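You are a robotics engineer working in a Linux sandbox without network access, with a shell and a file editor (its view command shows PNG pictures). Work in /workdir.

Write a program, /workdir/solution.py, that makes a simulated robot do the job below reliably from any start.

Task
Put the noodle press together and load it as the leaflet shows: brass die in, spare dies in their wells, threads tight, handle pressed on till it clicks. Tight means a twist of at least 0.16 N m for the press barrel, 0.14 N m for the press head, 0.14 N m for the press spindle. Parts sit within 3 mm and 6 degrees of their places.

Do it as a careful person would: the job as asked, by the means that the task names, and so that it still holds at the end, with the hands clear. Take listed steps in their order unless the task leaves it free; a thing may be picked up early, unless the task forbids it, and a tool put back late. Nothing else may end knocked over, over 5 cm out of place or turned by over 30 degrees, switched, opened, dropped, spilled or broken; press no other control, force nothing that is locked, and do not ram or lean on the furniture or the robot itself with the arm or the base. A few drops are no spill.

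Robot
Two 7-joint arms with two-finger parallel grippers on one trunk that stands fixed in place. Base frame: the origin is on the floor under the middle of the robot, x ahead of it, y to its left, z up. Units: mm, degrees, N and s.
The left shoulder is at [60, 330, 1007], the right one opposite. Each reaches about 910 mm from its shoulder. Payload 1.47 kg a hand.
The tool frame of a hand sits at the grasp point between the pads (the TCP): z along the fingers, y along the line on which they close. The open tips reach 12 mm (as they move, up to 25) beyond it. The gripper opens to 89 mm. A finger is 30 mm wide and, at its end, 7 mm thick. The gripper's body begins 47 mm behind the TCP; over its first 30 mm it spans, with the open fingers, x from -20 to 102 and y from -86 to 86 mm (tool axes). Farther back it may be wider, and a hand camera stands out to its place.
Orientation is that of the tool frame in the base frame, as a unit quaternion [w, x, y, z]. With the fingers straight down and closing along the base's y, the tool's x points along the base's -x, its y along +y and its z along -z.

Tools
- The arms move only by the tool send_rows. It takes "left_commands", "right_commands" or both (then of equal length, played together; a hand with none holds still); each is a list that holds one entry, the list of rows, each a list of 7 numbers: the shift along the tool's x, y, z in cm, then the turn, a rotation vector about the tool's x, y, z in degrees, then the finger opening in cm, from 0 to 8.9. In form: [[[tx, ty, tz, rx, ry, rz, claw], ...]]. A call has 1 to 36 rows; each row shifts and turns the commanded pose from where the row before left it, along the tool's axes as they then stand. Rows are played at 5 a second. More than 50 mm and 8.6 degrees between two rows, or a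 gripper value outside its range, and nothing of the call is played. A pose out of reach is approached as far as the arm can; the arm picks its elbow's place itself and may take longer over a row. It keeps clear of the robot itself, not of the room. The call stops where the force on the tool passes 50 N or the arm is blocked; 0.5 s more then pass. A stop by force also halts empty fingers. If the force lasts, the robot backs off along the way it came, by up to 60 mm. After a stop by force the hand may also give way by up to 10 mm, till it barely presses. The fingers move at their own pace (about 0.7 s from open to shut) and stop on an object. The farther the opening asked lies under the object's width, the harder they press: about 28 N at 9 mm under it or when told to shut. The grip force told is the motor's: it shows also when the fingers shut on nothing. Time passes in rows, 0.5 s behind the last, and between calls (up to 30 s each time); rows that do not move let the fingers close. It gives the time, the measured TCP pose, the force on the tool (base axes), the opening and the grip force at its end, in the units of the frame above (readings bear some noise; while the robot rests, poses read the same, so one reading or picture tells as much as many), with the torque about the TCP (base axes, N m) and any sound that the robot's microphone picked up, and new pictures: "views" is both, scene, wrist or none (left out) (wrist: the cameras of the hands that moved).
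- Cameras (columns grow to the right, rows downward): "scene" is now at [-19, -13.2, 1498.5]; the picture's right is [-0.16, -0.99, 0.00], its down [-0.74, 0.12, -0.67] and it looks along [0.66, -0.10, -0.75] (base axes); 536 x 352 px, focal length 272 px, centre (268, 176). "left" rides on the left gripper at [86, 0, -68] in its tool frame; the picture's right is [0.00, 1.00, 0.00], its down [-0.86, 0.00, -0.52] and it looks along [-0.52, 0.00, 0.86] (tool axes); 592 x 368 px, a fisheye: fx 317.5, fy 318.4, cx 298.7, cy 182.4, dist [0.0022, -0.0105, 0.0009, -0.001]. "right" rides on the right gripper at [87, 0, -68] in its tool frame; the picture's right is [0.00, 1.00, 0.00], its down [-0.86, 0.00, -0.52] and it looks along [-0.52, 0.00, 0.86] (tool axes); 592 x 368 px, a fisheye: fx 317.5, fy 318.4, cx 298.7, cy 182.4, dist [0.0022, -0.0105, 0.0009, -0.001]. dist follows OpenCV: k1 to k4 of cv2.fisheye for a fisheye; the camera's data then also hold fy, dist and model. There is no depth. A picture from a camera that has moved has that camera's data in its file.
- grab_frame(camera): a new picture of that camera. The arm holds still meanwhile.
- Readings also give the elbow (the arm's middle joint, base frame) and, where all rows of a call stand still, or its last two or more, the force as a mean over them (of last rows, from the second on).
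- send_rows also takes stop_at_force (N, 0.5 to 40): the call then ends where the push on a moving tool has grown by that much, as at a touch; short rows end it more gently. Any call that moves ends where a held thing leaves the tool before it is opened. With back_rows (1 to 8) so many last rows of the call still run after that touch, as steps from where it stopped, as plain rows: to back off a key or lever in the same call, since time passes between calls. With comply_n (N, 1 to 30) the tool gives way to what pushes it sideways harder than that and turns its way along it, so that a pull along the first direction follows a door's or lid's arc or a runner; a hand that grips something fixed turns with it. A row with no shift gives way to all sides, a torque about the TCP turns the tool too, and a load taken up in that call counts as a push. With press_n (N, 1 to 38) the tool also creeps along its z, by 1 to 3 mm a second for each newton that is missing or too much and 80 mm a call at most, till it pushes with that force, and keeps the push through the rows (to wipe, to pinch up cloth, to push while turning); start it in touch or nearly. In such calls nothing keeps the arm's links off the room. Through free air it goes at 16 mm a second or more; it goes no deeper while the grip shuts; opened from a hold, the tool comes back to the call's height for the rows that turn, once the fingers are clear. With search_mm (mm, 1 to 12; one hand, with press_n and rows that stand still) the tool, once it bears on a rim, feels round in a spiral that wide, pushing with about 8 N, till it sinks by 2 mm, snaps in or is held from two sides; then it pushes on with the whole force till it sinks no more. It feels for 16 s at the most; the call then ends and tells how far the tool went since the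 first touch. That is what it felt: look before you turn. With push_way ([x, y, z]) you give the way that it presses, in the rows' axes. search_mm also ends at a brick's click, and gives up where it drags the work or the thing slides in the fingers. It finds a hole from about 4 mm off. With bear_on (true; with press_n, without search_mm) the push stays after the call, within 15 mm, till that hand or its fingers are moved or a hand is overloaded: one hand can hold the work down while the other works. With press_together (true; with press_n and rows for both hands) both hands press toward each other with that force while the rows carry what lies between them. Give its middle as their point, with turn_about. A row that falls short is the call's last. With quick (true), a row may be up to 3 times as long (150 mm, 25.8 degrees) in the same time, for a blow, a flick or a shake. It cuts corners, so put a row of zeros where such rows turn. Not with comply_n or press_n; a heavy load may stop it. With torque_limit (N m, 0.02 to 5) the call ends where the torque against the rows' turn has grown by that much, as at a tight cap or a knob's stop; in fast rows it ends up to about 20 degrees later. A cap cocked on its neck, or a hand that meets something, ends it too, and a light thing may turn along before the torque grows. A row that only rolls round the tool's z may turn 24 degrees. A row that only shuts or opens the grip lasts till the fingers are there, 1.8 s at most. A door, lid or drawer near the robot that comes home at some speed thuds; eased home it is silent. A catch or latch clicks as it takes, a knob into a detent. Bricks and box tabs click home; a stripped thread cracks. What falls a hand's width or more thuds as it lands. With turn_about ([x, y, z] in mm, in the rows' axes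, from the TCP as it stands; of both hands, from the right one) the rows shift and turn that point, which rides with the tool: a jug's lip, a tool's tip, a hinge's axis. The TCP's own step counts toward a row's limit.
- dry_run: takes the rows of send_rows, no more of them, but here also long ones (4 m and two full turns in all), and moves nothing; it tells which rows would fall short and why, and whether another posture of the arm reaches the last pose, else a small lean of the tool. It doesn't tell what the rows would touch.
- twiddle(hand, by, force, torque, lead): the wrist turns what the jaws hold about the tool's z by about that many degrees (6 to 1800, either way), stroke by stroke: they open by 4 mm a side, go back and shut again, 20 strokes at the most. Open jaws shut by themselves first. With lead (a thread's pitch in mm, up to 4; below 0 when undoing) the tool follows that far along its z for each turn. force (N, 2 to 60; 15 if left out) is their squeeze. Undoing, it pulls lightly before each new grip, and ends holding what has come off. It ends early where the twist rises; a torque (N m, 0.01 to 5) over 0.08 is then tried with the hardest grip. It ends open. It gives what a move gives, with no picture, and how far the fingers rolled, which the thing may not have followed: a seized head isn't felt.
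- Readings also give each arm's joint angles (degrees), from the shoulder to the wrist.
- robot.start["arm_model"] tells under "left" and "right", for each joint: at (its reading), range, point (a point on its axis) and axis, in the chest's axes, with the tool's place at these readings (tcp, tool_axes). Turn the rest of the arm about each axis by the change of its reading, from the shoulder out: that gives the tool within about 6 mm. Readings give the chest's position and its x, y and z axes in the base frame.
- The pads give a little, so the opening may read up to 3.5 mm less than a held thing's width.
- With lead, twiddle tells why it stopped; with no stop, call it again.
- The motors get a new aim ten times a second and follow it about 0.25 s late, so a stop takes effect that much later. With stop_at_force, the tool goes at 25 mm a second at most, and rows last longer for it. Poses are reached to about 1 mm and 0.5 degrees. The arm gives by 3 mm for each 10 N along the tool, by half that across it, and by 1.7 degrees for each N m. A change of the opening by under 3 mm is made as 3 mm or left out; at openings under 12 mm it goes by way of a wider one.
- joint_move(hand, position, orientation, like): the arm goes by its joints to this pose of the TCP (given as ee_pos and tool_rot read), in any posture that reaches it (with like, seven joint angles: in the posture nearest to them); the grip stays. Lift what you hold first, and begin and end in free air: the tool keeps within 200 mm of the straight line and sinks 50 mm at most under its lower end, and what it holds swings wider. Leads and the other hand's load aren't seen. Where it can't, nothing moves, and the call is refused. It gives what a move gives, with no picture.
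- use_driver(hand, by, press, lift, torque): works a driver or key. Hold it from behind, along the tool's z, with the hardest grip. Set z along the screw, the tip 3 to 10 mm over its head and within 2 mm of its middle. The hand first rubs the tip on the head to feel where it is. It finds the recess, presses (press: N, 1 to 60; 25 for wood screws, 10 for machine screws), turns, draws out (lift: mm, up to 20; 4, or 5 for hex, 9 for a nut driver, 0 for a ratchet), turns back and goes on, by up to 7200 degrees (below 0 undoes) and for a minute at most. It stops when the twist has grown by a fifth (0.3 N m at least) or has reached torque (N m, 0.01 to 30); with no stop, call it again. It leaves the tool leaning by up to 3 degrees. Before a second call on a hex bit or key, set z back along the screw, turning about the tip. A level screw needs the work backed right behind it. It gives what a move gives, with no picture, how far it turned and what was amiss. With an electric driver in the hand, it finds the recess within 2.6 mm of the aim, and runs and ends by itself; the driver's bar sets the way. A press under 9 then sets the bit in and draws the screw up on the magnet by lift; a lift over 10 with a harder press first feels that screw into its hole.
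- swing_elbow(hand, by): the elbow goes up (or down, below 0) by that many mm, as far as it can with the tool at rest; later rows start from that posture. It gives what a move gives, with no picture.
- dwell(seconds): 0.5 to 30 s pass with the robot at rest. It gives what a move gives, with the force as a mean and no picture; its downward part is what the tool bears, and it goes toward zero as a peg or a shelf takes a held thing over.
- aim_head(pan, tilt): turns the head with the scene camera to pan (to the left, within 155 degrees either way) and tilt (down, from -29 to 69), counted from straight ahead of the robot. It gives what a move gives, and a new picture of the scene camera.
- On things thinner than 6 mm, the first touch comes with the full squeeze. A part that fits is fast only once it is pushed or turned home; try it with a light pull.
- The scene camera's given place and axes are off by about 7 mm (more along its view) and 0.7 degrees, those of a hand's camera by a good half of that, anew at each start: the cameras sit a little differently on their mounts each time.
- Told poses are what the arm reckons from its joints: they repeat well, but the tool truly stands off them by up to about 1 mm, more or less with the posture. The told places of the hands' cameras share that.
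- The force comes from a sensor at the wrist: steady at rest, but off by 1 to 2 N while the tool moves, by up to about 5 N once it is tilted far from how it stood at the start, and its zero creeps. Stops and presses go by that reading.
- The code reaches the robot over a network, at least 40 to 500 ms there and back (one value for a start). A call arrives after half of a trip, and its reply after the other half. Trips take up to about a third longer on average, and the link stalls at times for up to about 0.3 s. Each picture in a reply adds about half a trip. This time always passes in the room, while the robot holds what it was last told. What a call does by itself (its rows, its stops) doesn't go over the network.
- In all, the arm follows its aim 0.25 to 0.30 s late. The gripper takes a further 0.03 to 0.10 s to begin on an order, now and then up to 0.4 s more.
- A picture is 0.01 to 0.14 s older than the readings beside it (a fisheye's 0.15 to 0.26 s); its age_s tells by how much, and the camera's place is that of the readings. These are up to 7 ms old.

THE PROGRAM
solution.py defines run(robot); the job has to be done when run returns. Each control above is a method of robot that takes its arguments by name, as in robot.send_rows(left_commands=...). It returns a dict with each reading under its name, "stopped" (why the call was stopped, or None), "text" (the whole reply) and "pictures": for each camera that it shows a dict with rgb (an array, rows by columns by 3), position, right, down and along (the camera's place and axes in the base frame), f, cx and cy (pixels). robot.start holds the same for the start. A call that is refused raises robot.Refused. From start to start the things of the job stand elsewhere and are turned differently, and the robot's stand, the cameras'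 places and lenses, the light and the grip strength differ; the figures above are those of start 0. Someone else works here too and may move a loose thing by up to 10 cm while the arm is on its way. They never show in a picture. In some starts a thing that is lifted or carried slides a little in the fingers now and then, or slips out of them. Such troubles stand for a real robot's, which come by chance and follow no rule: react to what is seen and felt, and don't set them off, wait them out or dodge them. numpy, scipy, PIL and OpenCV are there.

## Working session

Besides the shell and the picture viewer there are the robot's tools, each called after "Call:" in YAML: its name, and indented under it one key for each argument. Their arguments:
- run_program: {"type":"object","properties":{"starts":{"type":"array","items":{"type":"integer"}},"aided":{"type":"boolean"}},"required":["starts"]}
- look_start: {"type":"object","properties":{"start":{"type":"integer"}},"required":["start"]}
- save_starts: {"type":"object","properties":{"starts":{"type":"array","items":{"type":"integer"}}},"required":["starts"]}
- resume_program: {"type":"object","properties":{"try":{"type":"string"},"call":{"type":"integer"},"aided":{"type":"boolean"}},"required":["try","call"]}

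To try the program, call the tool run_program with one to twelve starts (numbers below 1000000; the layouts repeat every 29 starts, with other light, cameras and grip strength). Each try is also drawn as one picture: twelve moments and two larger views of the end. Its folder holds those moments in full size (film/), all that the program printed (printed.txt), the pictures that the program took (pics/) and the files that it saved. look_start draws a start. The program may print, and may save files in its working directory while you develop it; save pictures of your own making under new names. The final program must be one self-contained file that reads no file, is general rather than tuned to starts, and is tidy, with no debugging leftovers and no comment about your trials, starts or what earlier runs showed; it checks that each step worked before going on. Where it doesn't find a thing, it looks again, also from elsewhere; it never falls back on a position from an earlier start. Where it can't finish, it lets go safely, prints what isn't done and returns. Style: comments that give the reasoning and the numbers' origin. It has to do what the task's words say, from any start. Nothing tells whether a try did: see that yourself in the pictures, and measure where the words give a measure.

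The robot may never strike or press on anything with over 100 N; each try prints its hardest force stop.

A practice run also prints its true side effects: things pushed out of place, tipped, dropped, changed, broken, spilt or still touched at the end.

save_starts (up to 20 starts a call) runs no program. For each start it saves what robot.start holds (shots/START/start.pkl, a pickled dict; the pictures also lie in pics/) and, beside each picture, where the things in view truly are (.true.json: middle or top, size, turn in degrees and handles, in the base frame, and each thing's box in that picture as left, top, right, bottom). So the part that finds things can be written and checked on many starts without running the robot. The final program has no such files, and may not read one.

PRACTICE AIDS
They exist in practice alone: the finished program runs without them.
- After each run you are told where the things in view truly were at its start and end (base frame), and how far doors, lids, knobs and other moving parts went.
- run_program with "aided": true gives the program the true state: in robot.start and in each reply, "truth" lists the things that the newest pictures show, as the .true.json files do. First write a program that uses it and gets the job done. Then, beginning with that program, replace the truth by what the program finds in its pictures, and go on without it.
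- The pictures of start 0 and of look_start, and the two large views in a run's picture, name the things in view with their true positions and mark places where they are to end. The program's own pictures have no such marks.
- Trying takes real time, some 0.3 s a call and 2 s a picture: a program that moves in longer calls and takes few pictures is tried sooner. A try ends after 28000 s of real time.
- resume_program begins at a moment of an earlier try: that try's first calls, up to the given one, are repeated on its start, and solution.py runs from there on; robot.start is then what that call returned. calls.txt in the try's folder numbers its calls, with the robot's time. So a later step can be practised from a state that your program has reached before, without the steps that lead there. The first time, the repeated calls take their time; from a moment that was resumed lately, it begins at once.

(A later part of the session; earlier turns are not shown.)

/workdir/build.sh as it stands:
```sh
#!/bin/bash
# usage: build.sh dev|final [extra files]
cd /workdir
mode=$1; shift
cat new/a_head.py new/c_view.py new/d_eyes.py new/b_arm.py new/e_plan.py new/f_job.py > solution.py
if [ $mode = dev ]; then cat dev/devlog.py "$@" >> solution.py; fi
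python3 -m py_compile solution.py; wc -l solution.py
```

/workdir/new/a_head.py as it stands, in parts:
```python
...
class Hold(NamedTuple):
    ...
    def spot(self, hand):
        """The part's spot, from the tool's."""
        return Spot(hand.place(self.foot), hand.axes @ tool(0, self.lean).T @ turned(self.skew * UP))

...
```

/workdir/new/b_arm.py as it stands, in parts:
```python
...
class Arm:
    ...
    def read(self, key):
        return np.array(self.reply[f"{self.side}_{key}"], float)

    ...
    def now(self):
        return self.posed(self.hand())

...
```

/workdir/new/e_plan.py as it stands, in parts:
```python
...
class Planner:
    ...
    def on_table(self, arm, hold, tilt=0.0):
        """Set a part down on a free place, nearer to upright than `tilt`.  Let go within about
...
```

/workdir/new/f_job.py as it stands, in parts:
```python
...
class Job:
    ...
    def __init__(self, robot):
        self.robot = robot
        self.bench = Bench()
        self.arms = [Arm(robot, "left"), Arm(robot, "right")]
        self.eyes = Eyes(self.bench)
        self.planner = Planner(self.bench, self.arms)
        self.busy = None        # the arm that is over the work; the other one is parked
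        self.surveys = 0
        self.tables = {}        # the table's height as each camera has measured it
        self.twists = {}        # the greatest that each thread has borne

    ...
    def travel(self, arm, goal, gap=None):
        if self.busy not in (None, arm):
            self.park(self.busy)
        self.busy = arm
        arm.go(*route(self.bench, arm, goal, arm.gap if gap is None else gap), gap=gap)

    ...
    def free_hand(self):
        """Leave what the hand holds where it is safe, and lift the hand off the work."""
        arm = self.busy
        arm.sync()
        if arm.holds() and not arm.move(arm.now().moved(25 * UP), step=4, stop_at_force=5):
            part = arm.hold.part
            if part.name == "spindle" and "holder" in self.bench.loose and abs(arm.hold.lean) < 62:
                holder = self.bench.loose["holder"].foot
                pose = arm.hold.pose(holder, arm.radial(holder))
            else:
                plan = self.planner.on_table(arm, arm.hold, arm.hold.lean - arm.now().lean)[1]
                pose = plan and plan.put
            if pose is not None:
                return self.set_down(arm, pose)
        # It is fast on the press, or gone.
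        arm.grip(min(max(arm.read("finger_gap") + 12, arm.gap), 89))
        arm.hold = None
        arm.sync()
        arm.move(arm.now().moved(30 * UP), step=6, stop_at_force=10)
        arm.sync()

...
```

```bash
cd /workdir; cat new/b_arm.py new/e_plan.py
```

```text
# ---------------------------------------------------------------- the arms

class Arm:
    # By the arm model the wrist lies 247 mm behind the TCP and 76 mm off the tool's axis, and is
    # at most 649 mm from the shoulder.  The last 15 mm are slow and soft, so they are not used.
    STRETCH = 634
    ROLL = 155      # the last joint turns 175 degrees either way from the arm's own plane

    def __init__(self, robot, side):
        self.robot, self.side = robot, side
        self.sign = 1 if side == "left" else -1
        start = robot.start
        self.shoulder = (np.array(start["chest position"]) + np.array(start["chest axes"]).T
                         @ start["arm_model"][side]["point"][0])
        self.mount = None       # the camera's shift and turn against its told seat
        self.hold = None
        self.heard = []
        self.take(start)
        self.gap = self.read("finger_gap")
        self.sync()

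    def take(self, reply):
        self.reply = reply
        if reply.get("heard"):
            self.heard.append(str(reply["heard"]))

    def read(self, key):
        return np.array(self.reply[f"{self.side}_{key}"], float)

    def force(self):
        """The mean over the still rows where the last call had them."""
        return self.read("mean force" if f"{self.side}_mean force" in self.reply else "contact_force")

    def twist(self, point):
        """Torque on the tool about the upright line through this point."""
        return self.read("torque")[2] + np.cross((self.read("ee_pos") - point) / 1000, self.force())[2]

    def hand(self):
        w, x, y, z = self.read("tool_rot")
        return Spot(self.read("ee_pos"), Rotation.from_quat([x, y, z, w]).as_matrix())

    def sync(self):
        """Count further rows from the measured pose, which cancels the arm's sag."""
        self.aim = self.hand()

    def radial(self, point):
        return bearing(point - self.shoulder)

    def posed(self, hand):
        heading = self.radial(hand.foot) + wrap(bearing(hand.axes[:, 1]) + 90 - self.radial(hand.foot))
        return Pose(hand.foot, heading, np.degrees(np.arctan2(hand.axes[2, 0], -hand.axes[2, 2])))

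    def now(self):
        return self.posed(self.hand())

    def aimed(self):
        return self.posed(self.aim)

    def holds(self):
        """Whether the part is still between the jaws."""
        return (self.hold is not None and self.read("finger_force") > 0.8
                and abs(self.read("finger_gap") - self.hold.part.width + 2) < 5)

    def reaches(self, pose):
        """For each place in `pose`."""
        z = pose.axes[:, 2]
        wrist = pose.p - 247 * z - self.shoulder
        stretch = np.hypot(wrist @ z, np.linalg.norm(np.cross(wrist, z), axis=-1) - 76)
        return (stretch <= self.STRETCH) & (np.abs(pose.heading - self.radial(pose.p)) <= self.ROLL)

    def play(self, poses, gap=None, rest=0, **options):
        """One row for each pose, then `rest` still rows.  Returns why it stopped, or None."""
        self.gap = self.gap if gap is None else gap
        rows, (p, axes) = [], self.aim
        for pose in poses:
            # The robot rounds shifts to 0.1 mm; rounding here keeps that from adding up.
            shift = np.round(axes.T @ (pose.p - p), 1)
            turn = np.round(rotvec(axes.T @ pose.axes), 2)
            rows.append([*(shift / 10).tolist(), *turn.tolist(), float(self.gap) / 10])
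            p, axes = p + axes @ shift, axes @ turned(turn)
        rows += [[0.0] * 6 + [float(self.gap) / 10]] * rest
        self.aim = Spot(p, axes)
        for first in range(0, len(rows), 36):
            commands = {f"{self.side}_commands": [rows[first:first + 36]]}
            self.take(self.robot.send_rows(**commands, **options))
            if self.reply["stopped"]:
                self.sync()
                break
        return self.reply["stopped"]

    def move(self, *ways, step=45, rest=1, **options):
        """Through these poses, in rows of at most `step` mm and 8 degrees."""
        ways, poses = [self.aimed(), *ways], []
        for a, b in zip(ways, ways[1:]):
            rows = max(np.linalg.norm(b.p - a.p) / step, np.hypot(b.heading - a.heading, b.lean - a.lean) / 8)
            poses += [a.toward(b, share) for share in spaced(0, 1, 1 / max(rows, 1))]
        return self.play(poses, rest=rest, **options)

    def go(self, *ways, **options):
        """A move through free air.  It has to arrive, and with its load."""
        stopped = self.move(*ways, rest=2, **options)
        off = np.linalg.norm(self.hand().foot - ways[-1].p)
        self.sync()
        if self.hold is not None and not self.holds():
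            raise Trouble(f"the {self.hold.part.name} slipped out of the {self.side} hand")
        if stopped or off > 6:
            raise Trouble(f"the {self.side} hand did not arrive ({stopped or f'{off:.0f} mm off'})")

    def settle(self, pose):
        """Take out what the last move left, down to the joints' dead band."""
        for _ in range(2):
            self.sync()
            if np.linalg.norm(self.aim.foot - pose.p) > 0.5:
                self.move(pose)

    def grip(self, gap):
        self.play([], gap=gap, rest=3)

    def unwind(self, pose):
        """Go by the joints, into the posture with the elbow up and the last joint mid-range."""
        x, y, z, w = Rotation.from_matrix(pose.axes).as_quat().tolist()
        radial = float(self.radial(pose.p))
        like = [-self.sign * radial, 35, 0, 90, 0, 55, self.sign * (pose.heading - radial)]
        self.take(self.robot.joint_move(hand=self.side, position=pose.p.tolist(),
                                        orientation=[w, x, y, z], like=[float(a) for a in like]))
        self.sync()

    def look(self):
        picture = self.robot.grab_frame(camera=self.side)["pictures"][self.side]
        mount = np.zeros(6) if self.mount is None else self.mount
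        return View(picture, self.hand().foot, float(self.read("finger_gap")), mount)


def route(bench, arm, goal, gap):
    """The cheapest way to `goal`, on a grid that is strung along the straight way.  Every step
    costs its length times a toll.  The toll keeps 30 mm from things; it keeps an empty hand above
    the tallest loose part, and a load low and back from the table's edge, in case it falls."""
    start, hold = arm.now(), arm.hold
    balls = np.vstack([hand_balls(hold.part.width), hold.balls()]) if hold else hand_balls(max(arm.gap, gap))
    ahead = (goal.p - start.p) * (1, 1, 0)
    turn = np.hypot(goal.heading - start.heading, goal.lean - start.lean)
    line = [start.toward(goal, share) for share in
            np.linspace(0, 1, int(max(np.linalg.norm(ahead) / (20 if hold else 30), turn / 7, 2)) + 2)]
    side = unit(bearing(ahead) + 90 if np.linalg.norm(ahead) > 60 else arm.radial(start.p))
    offsets = lattice(np.arange(-6, 7), np.arange(-16, 17)) @ np.array([23 * side, 14 * UP])
    centre = len(offsets) // 2
    toll, room = np.full((2, len(line), len(offsets)), np.inf)
    for i, pose in enumerate(line):
        pose = pose.moved(offsets)
        height = pose.p[:, 2] + (balls[:, :3] @ pose.axes[2] - balls[:, 3]).min() - bench.table
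        usable = arm.reaches(pose) & (height > 8) & (height < 310)
        usable[centre] |= i in (0, len(line) - 1)
        pose, height = pose._replace(p=pose.p[usable]), height[usable]
        room[i, usable] = free = bench.clearance(pose, balls)
        toll[i, usable] = 1 + (np.maximum(30 - free, 0) / 6) ** 2 + 300 * (free < 3) + (
            height / 60 + (np.maximum(25 - height, 0) / 5) ** 2
            + np.maximum(min(start.p[0], goal.p[0]) - pose.p[:, 0], 0) / 10
            if hold else np.maximum(110 - height, 0) / 25)

    shape, toll, room = (len(line), 13, 33), toll.ravel(), room.ravel()
    points = (np.array([pose.p for pose in line])[:, None] + offsets).reshape(-1, 3)
    nodes = np.flatnonzero(np.isfinite(toll))
    reached = np.array(np.unravel_index(nodes, shape)).T[:, None] + lattice((0, 1), (-1, 0, 1), (-1, 0, 1))
    inside = ((reached >= 0) & (reached < shape)).all(2)
    a, b = nodes[np.nonzero(inside)[0]], np.ravel_multi_index(reached[inside].T, shape)
    cost = (np.linalg.norm(points[a] - points[b], axis=1) + 3) * (toll[a] + toll[b])
    _, before = dijkstra(coo_matrix((cost, (a, b)), (len(toll),) * 2), indices=centre, return_predecessors=True)
    path = [len(toll) - 1 - centre]
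    while before[path[0]] >= 0:
        path.insert(0, before[path[0]])
    if path[0] != centre or room[path].min() < min(3, room[centre] - 2, room[path[-1]] - 2):
        raise Trouble(f"no free way for the {arm.side} hand")
    ways = np.array([[*points[node], *line[node // len(offsets)][1:]] for node in path])
    ways[1:-1] = (ways[:-2] + 2 * ways[1:-1] + ways[2:]) / 4    # round off the grid's corners
    return [Pose(way[:3], *way[3:]) for way in ways[1:]]


# ---------------------------------------------------------------- choosing a grip

class Plan(NamedTuple):
    arm: Arm
    hold: Hold
    put: Pose           # where the hand sets the part in, or down
    sweep: float = 0    # how far it turns there, clockwise
    take: float = 0     # its heading at the pick, counted from the part's way
    tilt: float = 0     # of the part at the pick, counted toward the heading
    opening: float = 0

    def grasp(self, spot):
        radial = self.arm.radial(spot.foot)
        return self.hold.pose(spot.foot, radial + wrap(spot.way + self.take - radial), self.tilt)

    def rise(self):
        """The lift that takes the fingertips 15 mm over the part."""
        axes = tool(0, self.hold.lean - self.tilt)
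        tubes = self.hold.spot(Spot(np.zeros(3), axes)).tubes(SHAPES[self.hold.part.name])
        return (extent(tubes, UP) - tip(self.hold.part.width) * axes[2, 2] + 15 * abs(axes[2, 0]) + 15) * UP


class Planner:
    """Finds the hand, lean and headings that serve both at the pick and at the put.  Far places
    are only reached with a leaning tool, and a part keeps its lean in the hand.  Each choice is
    (cost, plan); leaning, turning away from straight ahead and tight room all cost."""
    LEANS = [*range(-40, -9, 3), -5, 0, 5, *range(10, 62, 3)]     # beyond these the hand meets the table
    NONE = (np.inf, None)

    def __init__(self, bench, arms):
        self.bench, self.arms = bench, arms

    @staticmethod
    def leaning(lean):
        """Under 10 degrees the fingers hide what the camera is to see."""
        return max(abs(lean), 20 - abs(lean)) ** 2 / 80

    def at_press(self, arm, hold):
        part, bench = hold.part, self.bench
        radial = arm.radial(bench.target(part.name, 0))
        if part.name in WELLS:
            # The wrist has to lean away from the tall press.
            outward = bench.stand.way + 90 * np.sign(WELLS[part.name][1]) + 180 * (hold.lean > 0)
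            options = [(abs(off) / 5, radial + wrap(outward + off - radial), 0) for off in range(-50, 51, 10)]
        elif part.pitch:
            options = [((120 - sweep) / 8, radial + sweep / 2, sweep) for sweep in (120, 100, 80)]
        elif part.name == "handle":
            options = [(0, radial + 55, 110)]   # a square comes round every 90 degrees; the rest tightens
        else:
            options = [(abs(off) / 5, radial + off, 0) for off in (0, 20, -20)]
        # The fingertips are meant to come close to the press; the rest of the hand is not.
        balls = hand_balls(part.width + 12)
        balls = balls[(balls[:, 3] > 10) | (balls[:, 2] < 15) & (part.name in WELLS)]
        feet = np.array([bench.target(part.name, height) for height in (part.rest, part.rim + 20)])
        for cost, first, sweep in sorted(options) if self.LEANS[0] <= hold.lean <= self.LEANS[-1] else []:
            poses = [hold.pose(feet, first - turn) for turn in {0, sweep / 2, sweep}]
            if all(arm.reaches(pose).all() for pose in poses) and all(
                    bench.clearance(pose, balls + (0, 0, 0, 9) * (balls[:, 3:] > 10), part.name).min() > 3
                    for pose in poses):
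                return cost + self.leaning(hold.lean), Plan(arm, hold, hold.pose(feet[0], first), sweep)
        return self.NONE

    def on_table(self, arm, hold, tilt=0.0):
        """Set a part down on a free place, nearer to upright than `tilt`.  Let go within about
        half of its tipping angle, it falls onto its foot.  If the hand cannot turn it that far, it
        is laid with its top toward the robot's side, from where the next grip can."""
        part, bench, sign = hold.part, self.bench, np.sign(tilt) or 1
        standing = 0.6 * np.degrees(np.arctan2(2 * SHAPES[part.name].tubes[0, 6], part.height))
        ends = [(end, end, range(-120, 121, 40)) for end in np.arange(0, standing, 4) if part.name != "spindle"]
        ends += [(100 + end, end, np.array([-120, 120]) - 180 * (sign < 0))
                 for end in part.lies if end <= abs(tilt) + 1]
        places = lattice(np.arange(570, 720, 30), arm.sign * np.arange(60, 520, 30), [bench.table])
        away = np.linalg.norm(places - bench.loose[part.name].foot, axis=1) / 20 + (places[:, 0] - 570) / 15
        away += np.maximum(105 - bench.room(places + 10 * UP, part.name), 0)
        balls = np.vstack([hand_balls(part.width + 12), hold.balls()])
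        for cost, end, headings in ends:
            lean = hold.lean - sign * end
            for place, off in product(places[np.argsort(away)[:6]], sorted(wrap(np.array(headings)), key=abs)):
                if not self.LEANS[0] <= lean <= self.LEANS[-1]:
                    break
                heading = arm.radial(place) + off
                pose = hold.pose(resting(part.name, place, heading, sign * end).foot, heading, sign * end)
                both = pose.moved(np.array([0, 60])[:, None] * UP)
                tips = pose.p[2] + tip(part.width) * pose.axes[2, 2] - 15 * abs(pose.axes[2, 0])
                if tips > bench.table + 1 and arm.reaches(both).all() and bench.clearance(both, balls, part.name).min() > 8:
                    return cost + self.leaning(lean), Plan(arm, hold, pose)
        return self.NONE

    def taken(self, plan, tilt):
        """The plan, with the best heading and opening for the pick."""
        arm, part = plan.arm, plan.hold.part
        spot = self.bench.loose[part.name]
        if part.name == "handle":
            # Jaws that close askew swing the bar into line, which lets a far one be reached.
            options = [(abs(skew), side + skew, 46 + 0.9 * abs(skew))
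                       for side in (0, 180) for skew in range(-40, 41, 10)]
        else:
            takes = [180 * (tilt < 0)] if tilt % 180 else range(0, 360, 10)
            options = [(0, take, part.width + 16) for take in takes]
        near, best = plan.put.heading - plan.sweep / 2 - arm.radial(plan.put.p), self.NONE
        for cost, take, opening in options:
            plan = plan._replace(take=take, tilt=tilt, opening=opening)
            pose = plan.grasp(spot)
            cost += abs(pose.heading - arm.radial(pose.p) - near) / 12
            both = pose.moved(np.array([0 * UP, plan.rise()]))
            if cost < best[0] and arm.reaches(both).all():
                skip = (part.name, "holder") if part.name == "spindle" else (part.name,)
                room = self.bench.clearance(both, hand_balls(opening), *skip).min()
                cost += 2 * max(0, 14 - room)
                if room > 2 and cost < best[0]:
                    best = cost, plan
        return best

    def carry(self, part, to_press):
        """How to take a loose part to the press, or to a free place; None if there is no way."""
        spot, best = self.bench.loose[part.name], self.NONE
        tilt = round(spot.tilt)
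        for lean, arm, tilt in product(sorted(self.LEANS, key=self.leaning), self.arms, {tilt, -tilt}):
            # Each hand prefers its own side of the press.
            cost = self.leaning(lean) + max(0, arm.sign * (self.bench.stand.foot[1] - spot.foot[1])) / 10
            hold = Hold.planned(part, lean + tilt, tilt) if cost < best[0] else None
            if hold is not None:
                more, plan = self.at_press(arm, hold) if to_press else self.on_table(arm, hold, tilt)
                if cost + more < best[0]:
                    last, plan = self.taken(plan, tilt)
                    if cost + more + last < best[0]:
                        best = cost + more + last, plan
        return best[1]

    def in_place(self, part, busy):
        """How to turn a part that is on the press already."""
        options = [(cost + 5 * (arm is not busy), plan) for arm, lean in product(self.arms, range(10, 50, 3))
                   for cost, plan in [self.at_press(arm, Hold.planned(part, lean))]]
        plan = min(options, key=lambda option: option[0])[1]
        if plan is None:
            raise Trouble(f"no hand can turn the {part.name}")
        return plan
```

```bash
cd /workdir; cat new/c_view.py
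```

```text
# ---------------------------------------------------------------- pictures

def hidden(points, eye, tubes):
    """Which points have one of these tubes between them and the eye."""
    length = np.linalg.norm(tubes[:, 3:6] - tubes[:, :3], axis=1)
    axis = (tubes[:, 3:6] - tubes[:, :3]) / length[:, None]
    start, ray = points[:, None] - tubes[:, :3], (eye - points)[:, None]
    h, dh = (start * axis).sum(2), (ray * axis).sum(2) + 1e-9
    start, ray = start - h[..., None] * axis, ray - dh[..., None] * axis
    # The tubes are shrunk by 0.2 mm, so that they do not hide their own edges.
    first, last = np.sort(np.clip([(0.2 - h) / dh, (length - 0.2 - h) / dh], 0, 1), axis=0)
    a, b, c = (ray * ray).sum(2) + 1e-9, (start * ray).sum(2), (start * start).sum(2)
    near, enter, leave = (np.sqrt(np.abs(c + 2 * b * t + a * t * t))
                          for t in (np.clip(-b / a, first, last), first, last))
    solid = (tubes[:, 7] == 0) | (np.maximum(enter, leave) > tubes[:, 7] + 0.2)
    return ((last > first) & (near < tubes[:, 6] - 0.2) & solid).any(1)


def dotted(a, b, spacing):
    """Points along a line, each with the line's direction."""
    a, b = np.array(a, float), np.array(b, float)
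    length = np.linalg.norm(b - a)
    count = max(1, int(length / spacing))
    share = (np.arange(count)[:, None] + 0.5) / count
    return np.hstack([a + (b - a) * share, np.tile((b - a) / length, (count, 1))])


def outline(shape, eye, spacing):
    """The edges that a shape shows to `eye`, all in its own axes: points with their directions."""
    edges = []
    for *ends, outer, inner in shape.tubes:
        a, b = np.reshape(ends, (2, 3))
        axis = (b - a) / np.linalg.norm(b - a)
        front = eye - a - (eye - a) @ axis * axis + 1e-9
        distance = np.linalg.norm(front)
        front = front / distance
        side = np.cross(axis, front)
        for end, radius in product((a, b), (outer, inner)):
            angle = np.linspace(0, 2 * np.pi, int(2 * np.pi * radius / spacing), endpoint=False)
            c, s = np.cos(angle)[:, None], np.sin(angle)[:, None]
            edges.append(np.hstack([end + radius * (c * front + s * side), c * side - s * front]))
        if distance > outer:
            c = outer / distance
            for s in (-1, 1):
                flank = outer * (c * front + s * np.sqrt(1 - c * c) * side)
                edges.append(dotted(a + flank, b + flank, spacing))
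    if shape.plate:
        square = np.array([(1, 1), (-1, 1), (-1, -1), (1, -1), (1, 1)])
        plate, label = square * PLATE[:2], square * LABEL[1:] + (LABEL[0], 0)
        for a, b in zip(plate, plate[1:]):
            # A side that faces the eye ends at its lower edge, which is a little off the table.
            z = 2.5 if (eye[:2] - a) @ (a + b) > 0 else PLATE[2]
            edges.append(dotted((*a, z), (*b, z), spacing))
        edges += [dotted((*a, PLATE[2] + 0.5), (*b, PLATE[2] + 0.5), spacing)
                  for a, b in zip(label, label[1:])]
    edges = np.vstack(edges)
    return edges[~hidden(edges[:, :3], eye, shape.tubes)]


def finger_edges(gap):
    """The edges of both fingers that the hand's camera sees against the table, in tool axes."""
    lines = [((-14.1, -0.2, -33), (-14.1, -0.2, -3)), ((-12, -0.2, -1.4), (12, -0.2, -1.4)),
             ((15, 3, -1.3), (15, 6, -1.3)), ((15, 7.2, -2), (15, 7.2, -15)),
             ((15, 9.7, -20), (15, 9.7, -35))]
    ends = np.array(lines) + (0, gap / 2, tip(gap))
    return np.vstack([dotted(*(pair * (1, s, 1)), 0.7) for pair in ends for s in (-1, 1)])


class View:
    """A picture of a hand's camera."""
    # Where the camera is told to sit in tool axes, and its right, down and along as columns.
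    SEAT = np.array([86.3, 0, -67.4])
    AXES = np.array([[0, -0.8557, -0.5175], [1, 0, 0], [0, -0.5175, 0.8557]])
    # Brightness and two colour contrasts: brass and dough differ from wood more in hue.
    CHANNELS = np.array([[1 / 3, 1 / 3, 1 / 3], [1.2, -1.2, 0], [0.4, 0.4, -0.8]], np.float32)

    def __init__(self, picture, tcp, gap, mount):
        self.picture, self.gap = picture, gap
        self.told = np.column_stack([picture[key] for key in ("right", "down", "along")])
        self.hand = Spot(tcp, self.told @ self.AXES.T)
        self.rgb = picture["rgb"].astype(np.float32)
        self.wood = np.median(self.rgb[:240:4, 60:-60:4].reshape(-1, 3), axis=0)
        self.sharp = cv2.GaussianBlur(self.rgb @ self.CHANNELS.T, (0, 0), 0.7)
        self.mounted(mount)

    def mounted(self, mount):
        """Set the camera's shift and turn against its told seat."""
        self.eye = self.hand.place(self.SEAT) + self.told @ mount[:3]
        self.frame = self.told @ turned(mount[3:])
        self.kept = {}

    def project(self, points):
        """Pixels as complex numbers, by the fisheye model of OpenCV."""
        lens = self.picture
        x, y, z = np.moveaxis((points - self.eye) @ self.frame, -1, 0)
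        r = np.hypot(x, y) + 1e-9
        angle = np.arctan2(r, z)
        bent = angle * np.polyval([*lens["dist"][::-1], 1], np.minimum(angle, 1.3) ** 2) / r
        return lens["cx"] + lens["f"] * bent * x + 1j * (lens["cy"] + lens["fy"] * bent * y)

    @staticmethod
    def sample(image, pixels):
        pixels = np.atleast_2d(pixels)
        return cv2.remap(image, np.float32(pixels.real), np.float32(pixels.imag), cv2.INTER_LINEAR)

    def free(self):
        """1 in the picture, 0 on the fingers and their links."""
        if "free" not in self.kept:
            self.kept["free"] = free = np.ones(self.rgb.shape[:2], np.float32)
            boxes = [(16, (-1, 8), (-18, 0)), (16, (-1, 11), (-42, -16)),
                     (17, (2, 22), (-58, -38)), (17, (4, 45), (-85, -56))]
            for (x, ys, zs), s in product(boxes, (-1, 1)):
                corners = (lattice((-x, x), ys, zs) + (0, self.gap / 2, tip(self.gap))) * (1, s, 1)
                pixels = self.project(self.hand.place(corners))
                cv2.fillConvexPoly(free, cv2.convexHull(np.int32(np.c_[pixels.real, pixels.imag])), 0)
        return self.kept["free"]

    def tints(self, points):
        """Brightness, greenness and blueness at these points, as logarithms against the wood that
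        fills most of the picture: that takes out light and colour cast.  Unseen ones are masked."""
        pixels = self.project(points)
        tints = np.log((self.sample(self.rgb, pixels) + 15) / (self.wood + 15))
        tints = tints @ np.array([[1 / 3, -1, -1], [1 / 3, 1, 0], [1 / 3, 0, 1]])
        return np.ma.array(tints, mask=np.dstack([self.sample(self.free(), pixels) < 0.99] * 3))

    def field(self, blur, masked):
        """For each pixel the direction of its edge, as a doubled angle whose size goes to 1 from
        a contrast of about a tenth on; then a 1 to count the pixel."""
        if (blur, masked) not in self.kept:
            smooth = cv2.GaussianBlur(self.sharp, (0, 0), blur)
            dy, dx = np.gradient(smooth, axis=(0, 1))
            faint = 0.04 * (smooth[..., 0] + 30) / np.hypot(blur, 1)
            square = ((dx + 1j * dy) ** 2).sum(2) / ((dx * dx + dy * dy).sum(2) + faint ** 2)
            field = np.float32(np.dstack([square.real, square.imag, np.ones(square.shape)]))
            self.kept[blur, masked] = field * self.free()[..., None] if masked else field
        return self.kept[blur, masked]

    def traced(self, edges, spot):
        """The pixels of these edge points, and the directions across the edges there."""
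        pixels = self.project(spot.place(edges[:, :3]))
        along = self.project(spot.place(edges[:, :3] + 0.1 * edges[:, 3:])) - pixels
        return pixels, 1j * along / (np.abs(along) + 1e-9)

    def agreement(self, edges, spot, shifts, blur, masked):
        """For each shift of a thing: the summed agreement of the picture's edge directions with
        these edges (1 along, -1 across), and how many of them are in sight."""
        pixels, across = self.traced(edges, spot)
        world = spot.place(edges[:, :3])
        # Exact for the edges' middle, and to first order for the others against it.
        middle = world.mean(0)
        slope = np.array([self.project(world + step) - pixels for step in np.eye(3)])
        common = self.project(middle + shifts) - self.project(middle)
        found = self.sample(self.field(blur, masked),
                            pixels + common[:, None] + shifts @ (slope - slope.mean(1)[:, None]))
        double = np.complex64(across ** 2)
        return found[..., 0] @ double.real + found[..., 1] @ double.imag, found[..., 2].sum(1)

    def visible(self, shape, spot, others, spacing, fingers=True):
        """The edges of a thing that neither the tubes `others` nor the fingers hide, and how
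        many there would be without them.  What is between the fingers is in front of them."""
        edges = outline(shape, spot.local(self.eye), spacing)
        world = spot.place(edges[:, :3])
        seen = ~hidden(world, self.eye, others)
        if fingers:
            pixels, free = self.project(world), self.free()
            between = np.abs(self.hand.local(world)[:, 1]) < self.gap / 2 + 1
            seen &= np.where(between, self.sample(np.ones_like(free), pixels)[0], self.sample(free, pixels)[0]) > 0.99
        return edges[seen], len(edges)

    def snap(self, edges, spot, reach):
        """For each edge point the strongest edge of the picture within `reach` pixels across it:
        the points that have one, its pixels and the directions across."""
        pixels, across = self.traced(edges, spot)
        if not len(edges):
            return edges[:, :3], pixels, across
        steps = np.arange(-reach - 1, reach + 1.01, 0.5)
        profile = sum(self.sample(self.sharp, pixels[:, None] + (steps + 1j * aside) * across[:, None])
                      for aside in (-1.2, 0, 1.2)) / 3
        strength = np.linalg.norm(np.gradient(profile, axis=1), axis=2)
        strength /= profile[..., 0].mean(1, keepdims=True) + 30
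        peak = np.zeros(strength.shape, bool)
        peak[:, 1:-1] = (strength[:, 1:-1] >= strength[:, :-2]) & (strength[:, 1:-1] > strength[:, 2:])
        # All clear edges count alike, so that the nearest of them is taken.
        weight = peak * np.minimum(strength, 0.08) * np.exp(-0.5 * (steps / (0.7 * reach)) ** 2)
        best = np.clip(weight.argmax(1), 1, len(steps) - 2)
        a, b, c = (strength[np.arange(len(best)), best + k] for k in (-1, 0, 1))
        offset = steps[best] + 0.25 * (a - c) / np.minimum(a - 2 * b + c, -1e-9)
        good = (weight.max(1) > 0) & (b > 0.012)    # above the wood's grain
        return edges[good, :3], (pixels + offset * across)[good], across[good]


def fit(scene, spread, reaches, found=None):
    """The numbers x, within about `spread` of zero, that lay models on the pictures' edges.
    `scene(x)` lists (view, function that gives the edges, spot).  Each round pairs the edges
    anew within its reach, but the first one may be given its pairs."""
    spread = np.array(spread, float)
    x = np.zeros(len(spread))
    for reach in reaches:
        found = found or [view.snap(edges(), spot, reach) for view, edges, spot in scene(x)]

        def misses(x):
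            return np.concatenate([((view.project(spot.place(points)) - pixels) * across.conj()).real
                                   for (view, _, spot), (points, pixels, across) in zip(scene(x), found)])

        for _ in range(3):      # Gauss-Newton with Cauchy's weights, which ignore wrong pairs
            miss = misses(x)
            slope = np.array([(misses(x + 0.01 * step) - miss) / 0.01 for step in np.eye(len(x))])
            weighted = slope / (1 + (4 * miss / reach) ** 2)
            x = x - np.linalg.solve(weighted @ slope.T + np.diag(spread ** -2),
                                    weighted @ miss + x / spread ** 2)
        found = None
    return x


class Sight(NamedTuple):
    """A shape, the pictures that it is sought in, and the tubes that may hide it."""
    shape: Shape
    views: list
    others: np.ndarray

    def likeness(self, spot):
        """How well the pictures show it there (up to 1), and how many pictures' worth of it is in
        sight.  The 0.15 keeps a mere sliver from scoring."""
        total = count = 0.0
        for view in self.views:
            edges, whole = view.visible(self.shape, spot, self.others, 2.0)
            if len(edges):
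                total += view.agreement(edges, spot, np.zeros((1, 3)), 1.0, False)[0][0] / whole
                count += len(edges) / whole
        return total / (count + 0.15), count

    def search(self, spots, shifts):
        """The best of these spots, each tried with all these shifts, and its rough likeness."""
        total, count = np.zeros((2, len(spots), len(shifts)))
        wide = np.abs(shifts).max() > 20    # then the fingers hide other edges at each shift
        for (i, spot), view in product(enumerate(spots), self.views):
            edges, whole = view.visible(self.shape, spot, self.others[:0] if wide else self.others, 3.5, not wide)
            if len(edges):
                agree, seen = view.agreement(edges, spot, shifts, 1.5, wide)
                total[i] += agree / whole
                count[i] += seen / whole
        scores = total / (count + 0.15)
        i, j = np.unravel_index(scores.argmax(), scores.shape)
        return spots[i].moved(shifts[j]), scores[i, j]

    def stepped(self, spot, shift, turn):
        """The spot, shifted and then turned about the upright line through its middle."""
        axes = turned(turn * UP) @ spot.axes
        return Spot(spot.place(self.shape.middle) + shift - axes @ self.shape.middle, axes)

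    def refine(self, spot, spread):
        """The spot, fitted in x, y, z and turn; `spread` tells how far each is to be expected."""
        free = np.flatnonzero(spread)

        def placed(x):
            step = np.zeros(4)
            step[free] = x
            return self.stepped(spot, step[:3], step[3])

        def scene(x):
            at = placed(x)
            return [(view, lambda view=view: view.visible(self.shape, at, self.others, 1.5)[0], at)
                    for view in self.views]

        return placed(fit(scene, np.array(spread)[free], (4, 2.5, 2)))

    def track(self, spot, span, spread, turns=(0,)):
        """Search level within `span`, at each of these turns, then refine."""
        steps = np.linspace(-span, span, 2 * min(span, 14) + 1)
        spots = [self.stepped(spot, 0, turn) for turn in turns]
        return self.refine(self.search(spots, lattice(steps, steps, [0]))[0], spread)

    def tint(self, spot):
        """Its colour.  Points inside it lie within its outline from any side.  Glare
        bleaches the metal parts, so the brighter half of the pictures is left out."""
        cloud = lattice(np.linspace(0.25, 0.75, 3), *[np.linspace(-0.45, 0.45, 5)] * 2)
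        points = np.vstack([t[:3] + cloud[:, :1] * (t[3:6] - t[:3])
                            + t[6] * cloud[:, 1:] @ np.linalg.svd([t[3:6] - t[:3]])[2][1:]
                            for t in spot.tubes(self.shape) if np.linalg.norm(t[3:6] - t[:3]) > 3])
        each = [np.ma.compress_rows(view.tints(points)[0]) for view in self.views]
        each = sorted(tuple(np.median(tints, axis=0)) for tints in each if len(tints) > 8)
        return np.median(each[:(len(each) + 1) // 2], axis=0) if each else np.zeros(3)
```

```bash
cd /workdir; cat new/d_eyes.py dev/devlog.py; cat dev/lib.py
```

```text
def stamp(image, cell, pattern, ways):
    """Where on a map, and turned to which of `ways`, a pattern fits best: (score, row, column, way).
    The pattern is a sum of boxes (middle x, half x, half y, weight)."""
    size = int(max(np.hypot(abs(x) + dx, dy) for x, dx, dy, _ in pattern) / cell)
    around = lattice(*[np.arange(-size, size + 1) * cell] * 2, [0])
    best = []
    for way in ways:
        x, y, _ = (around @ turned(way * UP)).T
        kernel = sum(weight * ((np.abs(x - middle) < dx) & (np.abs(y) < dy))
                     for middle, dx, dy, weight in pattern).reshape(2 * size + 1, -1)
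        scores = cv2.filter2D(np.float32(image), -1, kernel / kernel[kernel > 0].sum(),
                              borderType=cv2.BORDER_CONSTANT)
        best.append((scores.max(), *np.unravel_index(scores.argmax(), scores.shape), way))
    return max(best)


class Eyes:
    """Keeps the bench up to date from pictures."""
    CELL = 3.0      # of the chart, which covers all of the table that the hands reach
    XS, YS = np.arange(400, 1100, CELL), np.arange(-720, 720, CELL)
    SEEN = 0.3      # a likeness halfway between a thing's and that of the bare table

    def __init__(self, bench):
        self.bench = bench
        self.fallen = set()     # parts that need not be upright on the table any more

    # ---- the cameras ----

    @staticmethod
    def seat(views):
        """A camera's shift from its told seat, by where it sees its own fingers."""
        shifts = lattice(np.arange(-8, 8.1), np.arange(-8, 8.1), np.arange(-12, 12.1, 1.5))
        scores = sum(view.agreement(finger_edges(view.gap)[::3], view.hand, -shifts @ view.told.T, 2, False)[0]
                     for view in views)

        def mount(x):
            return np.r_[shifts[scores.argmax()] + x, 0, 0, 0]

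        def scene(x):
            for view in views:
                view.mounted(mount(x))
            return [(view, lambda view=view: finger_edges(view.gap), view.hand) for view in views]

        x = fit(scene, (5, 5, 5), (5, 3, 2))
        scene(x)
        return mount(x)

    def calibrate(self, views, mount):
        """The camera's mount and the stand's spot that suit the fingers and the stand in all of
        these views.  The spreads are those that the robot's description gives."""
        shape, stand, others = self.bench.press(), self.bench.stand, self.bench.tubes("stand")
        found = []
        for view in views:
            sight = Sight(shape, [view], others)
            own = sight.track(stand, 12, (3, 3, 3, 1))
            if sight.likeness(own)[0] < self.SEEN + 0.1:
                raise Trouble("the stand is no longer where it was")
            found += [view.snap(view.visible(shape, own, others, 2)[0], own, 2),
                      view.snap(finger_edges(view.gap), view.hand, 2)]

        def scene(x):
            at, rows = Spot.at(stand.foot + x[6:9], stand.way + x[9]), []
            for view in views:
                view.mounted(mount + x[:6])
                rows += [(view, lambda view=view: view.visible(shape, at, others, 2)[0], at),
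                         (view, lambda view=view: finger_edges(view.gap), view.hand)]
            return rows

        x = fit(scene, (3, 3, 3, 0.5, 0.5, 0.5, 5, 5, 5, 1), (12, 3, 2, 2), found)
        at = scene(x)[0][2]
        if min(Sight(shape, [view], others).likeness(at)[0] for view in views) < self.SEEN + 0.1:
            raise Trouble("the views of the stand do not agree")
        return mount + x[:6], at

    # ---- the whole table ----

    def survey(self, views):
        """The pictures are laid on the table's plane; their median is a chart of its colours."""
        bench = self.bench
        points = lattice(self.XS, self.YS, [bench.table + 7]).reshape(len(self.XS), len(self.YS), 3)
        chart = np.ma.median(np.ma.stack([view.tints(points) for view in views]), axis=0).filled(0)
        points = points - 7 * UP

        # The leaflet is a white card, so a long straight border between wood and white.
        score, *cell, way = stamp(np.sign(chart[..., 2] - 0.15), self.CELL,
                                  [(15, 15, LEAFLET[0], 1), (-15, 15, LEAFLET[0], -1)], range(-45, 46))
        bench.leaflet = Spot.at(points[tuple(cell)], way) if score > 1.2 else None      # of at most 2

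        # The stand is a green plate with wood all round it and a pale label on one side.
        sight = Sight(bench.press(), views, np.zeros((0, 8)))
        _, *cell, way = stamp(chart[..., 1] > 0.35, self.CELL, [
            (0, PLATE[0] + 12, PLATE[1] + 12, -1), (0, *PLATE[:2], 2), (*LABEL, -2)], range(-180, 180, 3))
        guesses = [Spot.at(points[tuple(cell)], way)] + [bench.stand] * (bench.stand is not None)
        stand = max((sight.track(guess, 8, (3, 3, 0, 3)) for guess in guesses),
                    key=lambda spot: sight.likeness(spot)[0])
        if sight.likeness(stand)[0] < self.SEEN:
            raise Trouble("the stand is not to be seen")
        bench.stand = stand

        # Whatever else stands out from the wood around it may be a part.
        ground = cv2.medianBlur(np.uint8(np.clip(chart * 100 + 128, 0, 255)), 45) / 100 - 1.28
        relief = cv2.GaussianBlur(np.linalg.norm((chart - ground) * (0.6, 1, 1), axis=2), (0, 0), 2)
        peaks = points[(relief == cv2.dilate(relief, np.ones((15, 15)))) & (relief > 0.08)]
        self.find_parts(views, peaks[(peaks[:, 0] > 470) & (peaks[:, 0] < 1000)])

    def rate(self, name, sight, spot):
        """About 1 for a thing that shows its usual share of edges and has its usual colour."""
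        usual, *colour = LOOKS[name]
        off = np.linalg.norm((sight.tint(spot) - colour) * (0.5, 1, 1)) / (0.7 + np.linalg.norm(colour))
        return min(sight.likeness(spot)[0] / usual, 1) - 1.4 * off

    def find_parts(self, views, places):
        bench, kept = self.bench, {}
        for name, spot in bench.loose.items():
            sight = Sight(SHAPES[name], views, bench.tubes(name))
            spot = sight.track(spot, 5, (2, 2, 0, 3 * self.oblong(name, spot)))
            if self.rate(name, sight, spot) > 0.5:
                kept[name] = spot
        bench.loose = kept
        wanted = [name for name in LOOKS if name not in kept and name not in bench.fitted]
        places = list(places[bench.room(places + 8 * UP) > 0])
        if self.fallen & set(wanted):
            places += list(bench.stand.place(lattice((-30, 30), (-68, 68), [PLATE[2] + 1])))

        found, others = [], bench.tubes()
        shifts = lattice(*[np.arange(-36, 37, 3.0)] * 2, [0])   # a peak may lie at a part's end
        for name, place in product(wanted, places):
            near = sorted(views, key=lambda view: np.linalg.norm(view.eye - place))[:4]
            for tilt in (0,) * (name != "spindle") + (PARTS[name].lies if name in self.fallen else ()):
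                ways = range(0, 360, 12) if tilt % 180 else range(0, 180, 12) if name == "handle" else [0]
                spot, rough = Sight(SHAPES[name], near, others).search(
                    [resting(name, place, way, tilt) for way in ways], shifts)
                if rough > 0.4 * LOOKS[name][0] and abs(bench.floor(spot.place(SHAPES[name].middle)) - place[2]) < 1:
                    sight = Sight(SHAPES[name], views, others)
                    spot = sight.refine(spot, (3, 3, 0, 5 * self.oblong(name, spot)))
                    found.append((self.rate(name, sight, spot), name, spot))
        # The surest first; nothing can lie where something else has been found.
        best = {}
        for score, name, spot in sorted(found, key=lambda row: -row[0]):
            if score > 0.2 and name not in best and bench.room(spot.place([SHAPES[name].middle]))[0] > 4:
                best[name], bench.loose[name] = score, spot

        # The spindle only stands in its holder, and a part may have fallen onto its own opening.
        for name in wanted:
            spots = [bench.loose["holder"]] if name == "spindle" and "holder" in bench.loose else []
            if name in self.fallen:
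                part = PARTS[name]
                spots += [Spot.at(bench.target(name, height))
                          for height in (part.rest if part.pitch else part.home, part.rim)]
            for spot in spots:
                sight = Sight(SHAPES[name], views, bench.tubes(name))
                spot = sight.track(spot, 5, (2, 2, 0, 5 * self.oblong(name, spot)),
                                   range(0, 180, 12) if name == "handle" else [0])
                score = sight.likeness(spot)[0] / LOOKS[name][0]
                if score > best.get(name, 0.4):
                    best[name], bench.loose[name] = score, spot

    # ---- single things, from close by ----

    @staticmethod
    def oblong(name, spot):
        """Whether it can be seen which way the thing points."""
        return name == "handle" or 1 < spot.tilt < 179

    def locate(self, view, name, span):
        """A loose part's spot, and its likeness there."""
        spot, shape = self.bench.loose[name], SHAPES[name]
        oblong = self.oblong(name, spot)
        if name == "spindle" and abs(spot.foot[2] - self.bench.table) < 1:
            shape = Shape(np.vstack([shape.tubes, SHAPES["holder"].tubes]))     # which shows better
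        sight = Sight(shape, [view], self.bench.tubes(name, "holder"))
        spot = sight.track(spot, span, (3, 3, 0, 5 * oblong), range(-42, 43, 7) if oblong else [0])
        return spot, sight.likeness(spot)[0]

    def refit(self, view, hold=None):
        """Measure the press anew, from where the hand works on it."""
        bench = self.bench
        others = bench.tubes("stand")
        if hold is not None:
            others = np.vstack([others, hold.spot(view.hand).tubes(SHAPES[hold.part.name])])
        sight = Sight(bench.press(), [view], others)
        stand = sight.track(bench.stand, 8, (3, 3, 0, 1))
        if sight.likeness(stand)[0] < self.SEEN:
            raise Trouble("the press is no longer where it was")
        bench.stand = stand

    def slide(self, view, hold):
        """The hold as it is now.  One picture tells nothing of depth, so this rests on a part
        sliding downward; what is under 1.5 mm is the picture's own doubt."""
        name, spot = hold.part.name, hold.spot(view.hand)
        sight = Sight(SHAPES[name], [view], np.zeros((0, 8)))
        found = sight.search([spot], np.arange(-12, 4, 0.5)[:, None] * UP)[0]
        found = sight.refine(found, (0, 0, 3, 3 * (name == "handle")))
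        if sight.likeness(found)[0] < 0.5 * self.SEEN:
            raise Trouble(f"the {name} has shifted in the hand")
        return hold.measured(view.hand, found) if abs(found.foot[2] - spot.foot[2]) > 1.5 else hold

    def seated(self, view, name):
        """Whether a fitted part is seen in its place."""
        bench = self.bench
        own = bench.fitted[name]
        spot = Spot(bench.stand.place(own.foot), bench.stand.axes @ own.axes)
        sight = Sight(SHAPES[name], [view], bench.tubes(name))
        found = sight.track(spot, 4, (1, 1, 0, 0))
        return sight.likeness(found)[0] > 0.7 * self.SEEN and np.linalg.norm(found.foot - spot.foot) < 3


# ======== development logging (not part of the final program) ========
import pickle, sys, time, os
LOG = open("log.txt", "w", buffering=1)
np.set_printoptions(suppress=True, precision=1, linewidth=250, floatmode="fixed")
LONG = {"stand": "noodle press stand", "barrel": "press barrel", "dough": "dough roll", "piston": "press piston",
        "head": "press head", "spindle": "press spindle", "handle": "press handle"}
SHORT = {v: k for k, v in LONG.items()}
TRUE, COUNT, JOB, T0 = {}, [0], [], time.time()
_print = print


def print(*a):
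    _print(*a); _print("!!", *a, file=LOG)


def log(*a): _print(*a, file=LOG)


def caller():
    f, out, name = sys._getframe(2), [], ""
    while f:
        if isinstance(f.f_locals.get("self"), Job) and f.f_code.co_name not in ("attempt", "work", "run", "w"):
            out.append(f.f_code.co_name)
            if not name and isinstance(f.f_locals.get("part"), Part): name = f.f_locals["part"].name
        f = f.f_back
    return [o for o in out if o[0] != "<"], name


def err(name, spot):
    t = TRUE.get(name)
    if not t: return ""
    h = 60 if name == "stand" else PARTS[name].height
    e = spot.place(h / 2 * UP) - t["centre"]
    return f"err{e}" + (f" tilt {spot.tilt:.0f}/{t['tilt']} way {spot.way:.0f}/{t['yaw']}" if t["tilt"] > 2 or spot.tilt > 2 or name == "handle" else "")


def _look(self):
    r = self.robot.grab_frame(camera=self.side)
    pic = r["pictures"][self.side]
    truth = {SHORT.get(t["name"], t["name"]): t for t in r.get("truth", [])}
    who, name = caller()
    for n, t in truth.items():
        if n in TRUE and n != name and np.linalg.norm(np.subtract(t["centre"], TRUE[n]["centre"])) > 4:
            log("   TRUTH MOVED", n, TRUE[n]["centre"], t["centre"], t["tilt"])
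    TRUE.update(truth)
    COUNT[0] += 1
    f = f"v{COUNT[0]:03d}_{self.side[0]}_{who[0]}_{name.replace(' ', '_')}"
    cv2.imwrite(f + ".png", pic["rgb"][..., ::-1])
    b = JOB[0].bench
    hold = self.hold and (self.hold.part.name, *self.hold[1:])
    pickle.dump(dict(pic={k: v for k, v in pic.items() if k != "rgb"}, truth=truth, known=dict(TRUE), side=self.side, tag=who[0] + " " + name,
                     tcp=tuple(self.hand()), gap=float(self.read("finger_gap")), hold=hold, mount=self.mount, table=b.table,
                     stand=b.stand and tuple(b.stand), leaflet=b.leaflet and tuple(b.leaflet), loose={k: tuple(v) for k, v in b.loose.items()},
                     fitted={k: tuple(v) for k, v in b.fitted.items()}, fallen=set(JOB[0].eyes.fallen), twists=dict(JOB[0].twists),
                     mounts=[a.mount for a in JOB[0].arms], tables=dict(JOB[0].tables), calls=CALLS[0]), open(f + ".pkl", "wb"))
    LAST[0] = f
    return View(pic, self.hand().foot, float(self.read("finger_gap")), np.zeros(6) if self.mount is None else self.mount)


LAST, CALLS = [""], [0]
Arm.look = _look


def after(cls, name, tell):
    old = getattr(cls, name)

    def w(self, *a, **k):
        t = time.time()
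        out = old(self, *a, **k)
        s = tell(self, out, *a, **k)
        if s: log(s + (f" [{time.time() - t:.0f}s]" if time.time() - t > 3 and cls is not Arm else ""))
        return out
    setattr(cls, name, w)


def _play(self, out, poses, gap=None, rest=0, **o):
    who, name = caller()
    r, now = self.reply, self.now()
    if who[0] == "travel" and not out: return
    s = (f" {'<'.join(who[:2])} t{r['t']:.0f} {self.side[0]} n{len(poses)} h{now.heading:.0f} l{now.lean:.0f} d{self.hand().foot - self.aim.foot} F{self.force()} "
         f"Tz{self.read('torque')[2]:.2f} g{self.read('finger_gap')}/{self.read('finger_force'):.0f}")
    if self.hold is not None: s += f" foot{JOB[0].foot_height(self):.1f}"
    return s + f" {(out or '')[out.find(':') + 1 if out else 0:][:50]} {r.get('heard') or ''}"


after(Arm, "play", _play)
_like = Sight.likeness
LK = [0]


def _lk(self, spot):
    out = _like(self, spot); LK[0] = out[0]; return out


Sight.likeness = _lk
after(Eyes, "locate", lambda s, o, v, n, sp: f"* {LAST[0]} locate lk{o[1]:.2f} {err(n, o[0])}")
after(Eyes, "refit", lambda s, o, v, h=None: f"* {LAST[0]} refit lk{LK[0]:.2f} {err('stand', s.bench.stand)}")
after(Eyes, "slide", lambda s, o, v, h: f"* {LAST[0]} slide lk{LK[0]:.2f} by{o.foot - h.foot} {err(h.part.name, o.spot(v.hand))}")
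after(Eyes, "seated", lambda s, o, v, n: f"* {LAST[0]} seated {o} lk{LK[0]:.2f} true {TRUE.get(n, {}).get('centre')} {TRUE.get(n, {}).get('tilt')} stand {TRUE.get('stand', {}).get('centre')}")
after(Eyes, "calibrate", lambda s, o, v, m: f"* calibrate n{len(v)} mount{o[0]} {err('stand', o[1])} z{o[1].foot[2]:.1f}")
after(Eyes, "survey", lambda s, o, v: f"* {LAST[0]} survey stand {s.bench.stand.foot} {err('stand', s.bench.stand)} leaflet {s.bench.leaflet and s.bench.leaflet.foot}\n" + "\n".join(
    f"     {n} {p.foot} t{p.tilt:.0f} {err(n, p)}" for n, p in s.bench.loose.items()))
_plan = lambda s, o, p, *a: f"* plan {p.name} " + (f"{o.arm.side} lean{o.hold.lean:.0f} tilt{o.tilt} take{o.take} foot{o.hold.foot} put{o.put.p} h{o.put.heading:.0f} l{o.put.lean:.0f} sw{o.sweep}" if o else "NONE") + f" real{time.time() - T0:.0f}"
after(Planner, "carry", _plan)
after(Planner, "in_place", _plan)
after(Job, "tighten", lambda s, o, *a: f"* tighten {o} {s.twists}")
_init = Job.__init__


def _job_init(self, robot):
    JOB.append(self)
    TRUE.update({SHORT.get(t["name"], t["name"]): t for t in robot.start.get("truth", [])})
    _init(self, robot)


Job.__init__ = _job_init
import pickle, glob, time, sys, os
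for f in os.environ.get('MODS','a_head c_view d_eyes b_arm e_plan f_job').split(): exec(compile(open(f'/workdir/new/{f}.py').read(), f, 'exec'))
np.set_printoptions(suppress=True, precision=2, linewidth=200)
NONE = np.zeros((0, 8))
def load(f, mount=np.zeros(6)):
    d = pickle.load(open(f, 'rb')); pic = dict(d['pic']); pic['rgb'] = cv2.imread(f[:-3] + 'png')[..., ::-1]
    v = View(pic, d['tcp'][0], d['gap'], mount); v.d = d; v.f = f
    return v
def views(run, pat, mounts=None):
    return [load(f, mounts[f.split('/')[-1][5]] if mounts else np.zeros(6)) for f in sorted(glob.glob(f'/workdir/runs/{run}/v*{pat}.pkl'))]
def draw(v, items, sc=2, crop=None, text=''):
    im = cv2.resize(np.ascontiguousarray(v.picture['rgb'][..., ::-1]), None, fx=sc, fy=sc, interpolation=cv2.INTER_CUBIC)
    allp=[]
    for name, spot, *others in items:
        e = finger_edges(v.gap)[::3] if isinstance(name,str) and name=='fingers' else v.visible(SHAPES[name] if isinstance(name,str) else name, spot, others[0] if others else NONE, 3)[0]
        for u in v.traced(e, spot)[0]:
            cv2.circle(im, (int(round((u.real + .5) * sc - .5)), int(round((u.imag + .5) * sc - .5))), 1, (255, 255, 0), -1); allp.append(u)
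    if crop:
        c=np.mean(allp)*sc if allp else 300+200j; im=cv2.copyMakeBorder(im,crop,crop,crop,crop,0); im=im[int(c.imag)+crop//2:int(c.imag)+crop//2+crop,int(c.real)+crop//2:int(c.real)+crop//2+crop].copy()
    t=v.f[14:-4].replace('start','')
    for i,s in enumerate([t,text]):
        cv2.putText(im, s, (3, 13+15*i), 0, .42, (0, 0, 0), 3); cv2.putText(im, s, (3, 13+15*i), 0, .42, (0, 255, 255), 1)
    return im
def sheet(ims, cols, out='/tmp/m.png'):
    ims=list(ims)
    while len(ims) % cols: ims.append(0 * ims[0])
    cv2.imwrite(out, np.vstack([np.hstack(ims[i:i + cols]) for i in range(0, len(ims), cols)]))
def true_spot(t, name):
    h = 60 if name == 'stand' else PARTS[name].height
    return Spot.at(np.array(t['centre']) - h / 2 * UP, t['yaw'] + (90 if name == 'stand' else 0))
RUNS=[f'028_start{i}' for i in range(100,112)]
```

```bash
cd /workdir; python3 - <<'E'
import re
def sub(f,a,b,n=1):
    s=open(f).read(); assert s.count(a)>=1,(f,a); open(f,'w').write(s.replace(a,b) if n==0 else s.replace(a,b,n))
sub('new/e_plan.py','def on_table(self, arm, hold, tilt=0.0):','def on_table(self, arm, hold, tilt, near):')
sub('new/e_plan.py','places - bench.loose[part.name].foot, axis=1)','places - near, axis=1)')
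sub('new/e_plan.py','self.on_table(arm, hold, tilt)','self.on_table(arm, hold, tilt, spot.foot)')
sub('new/f_job.py','self.planner.on_table(arm, arm.hold, arm.hold.lean - arm.now().lean)[1]','self.planner.on_table(arm, arm.hold, arm.hold.lean - arm.now().lean, arm.now().p)[1]')
sub('new/f_job.py','self.busy = None        # the arm','self.busy = self.arms[1]    # the arm')
sub('new/f_job.py','if self.busy not in (None, arm):','if self.busy is not arm:')
sub('new/e_plan.py','cost + 5 * (arm is not busy)','cost + 12 * (arm is not busy)')
E
./build.sh dev
```

```text
1701 solution.py
```

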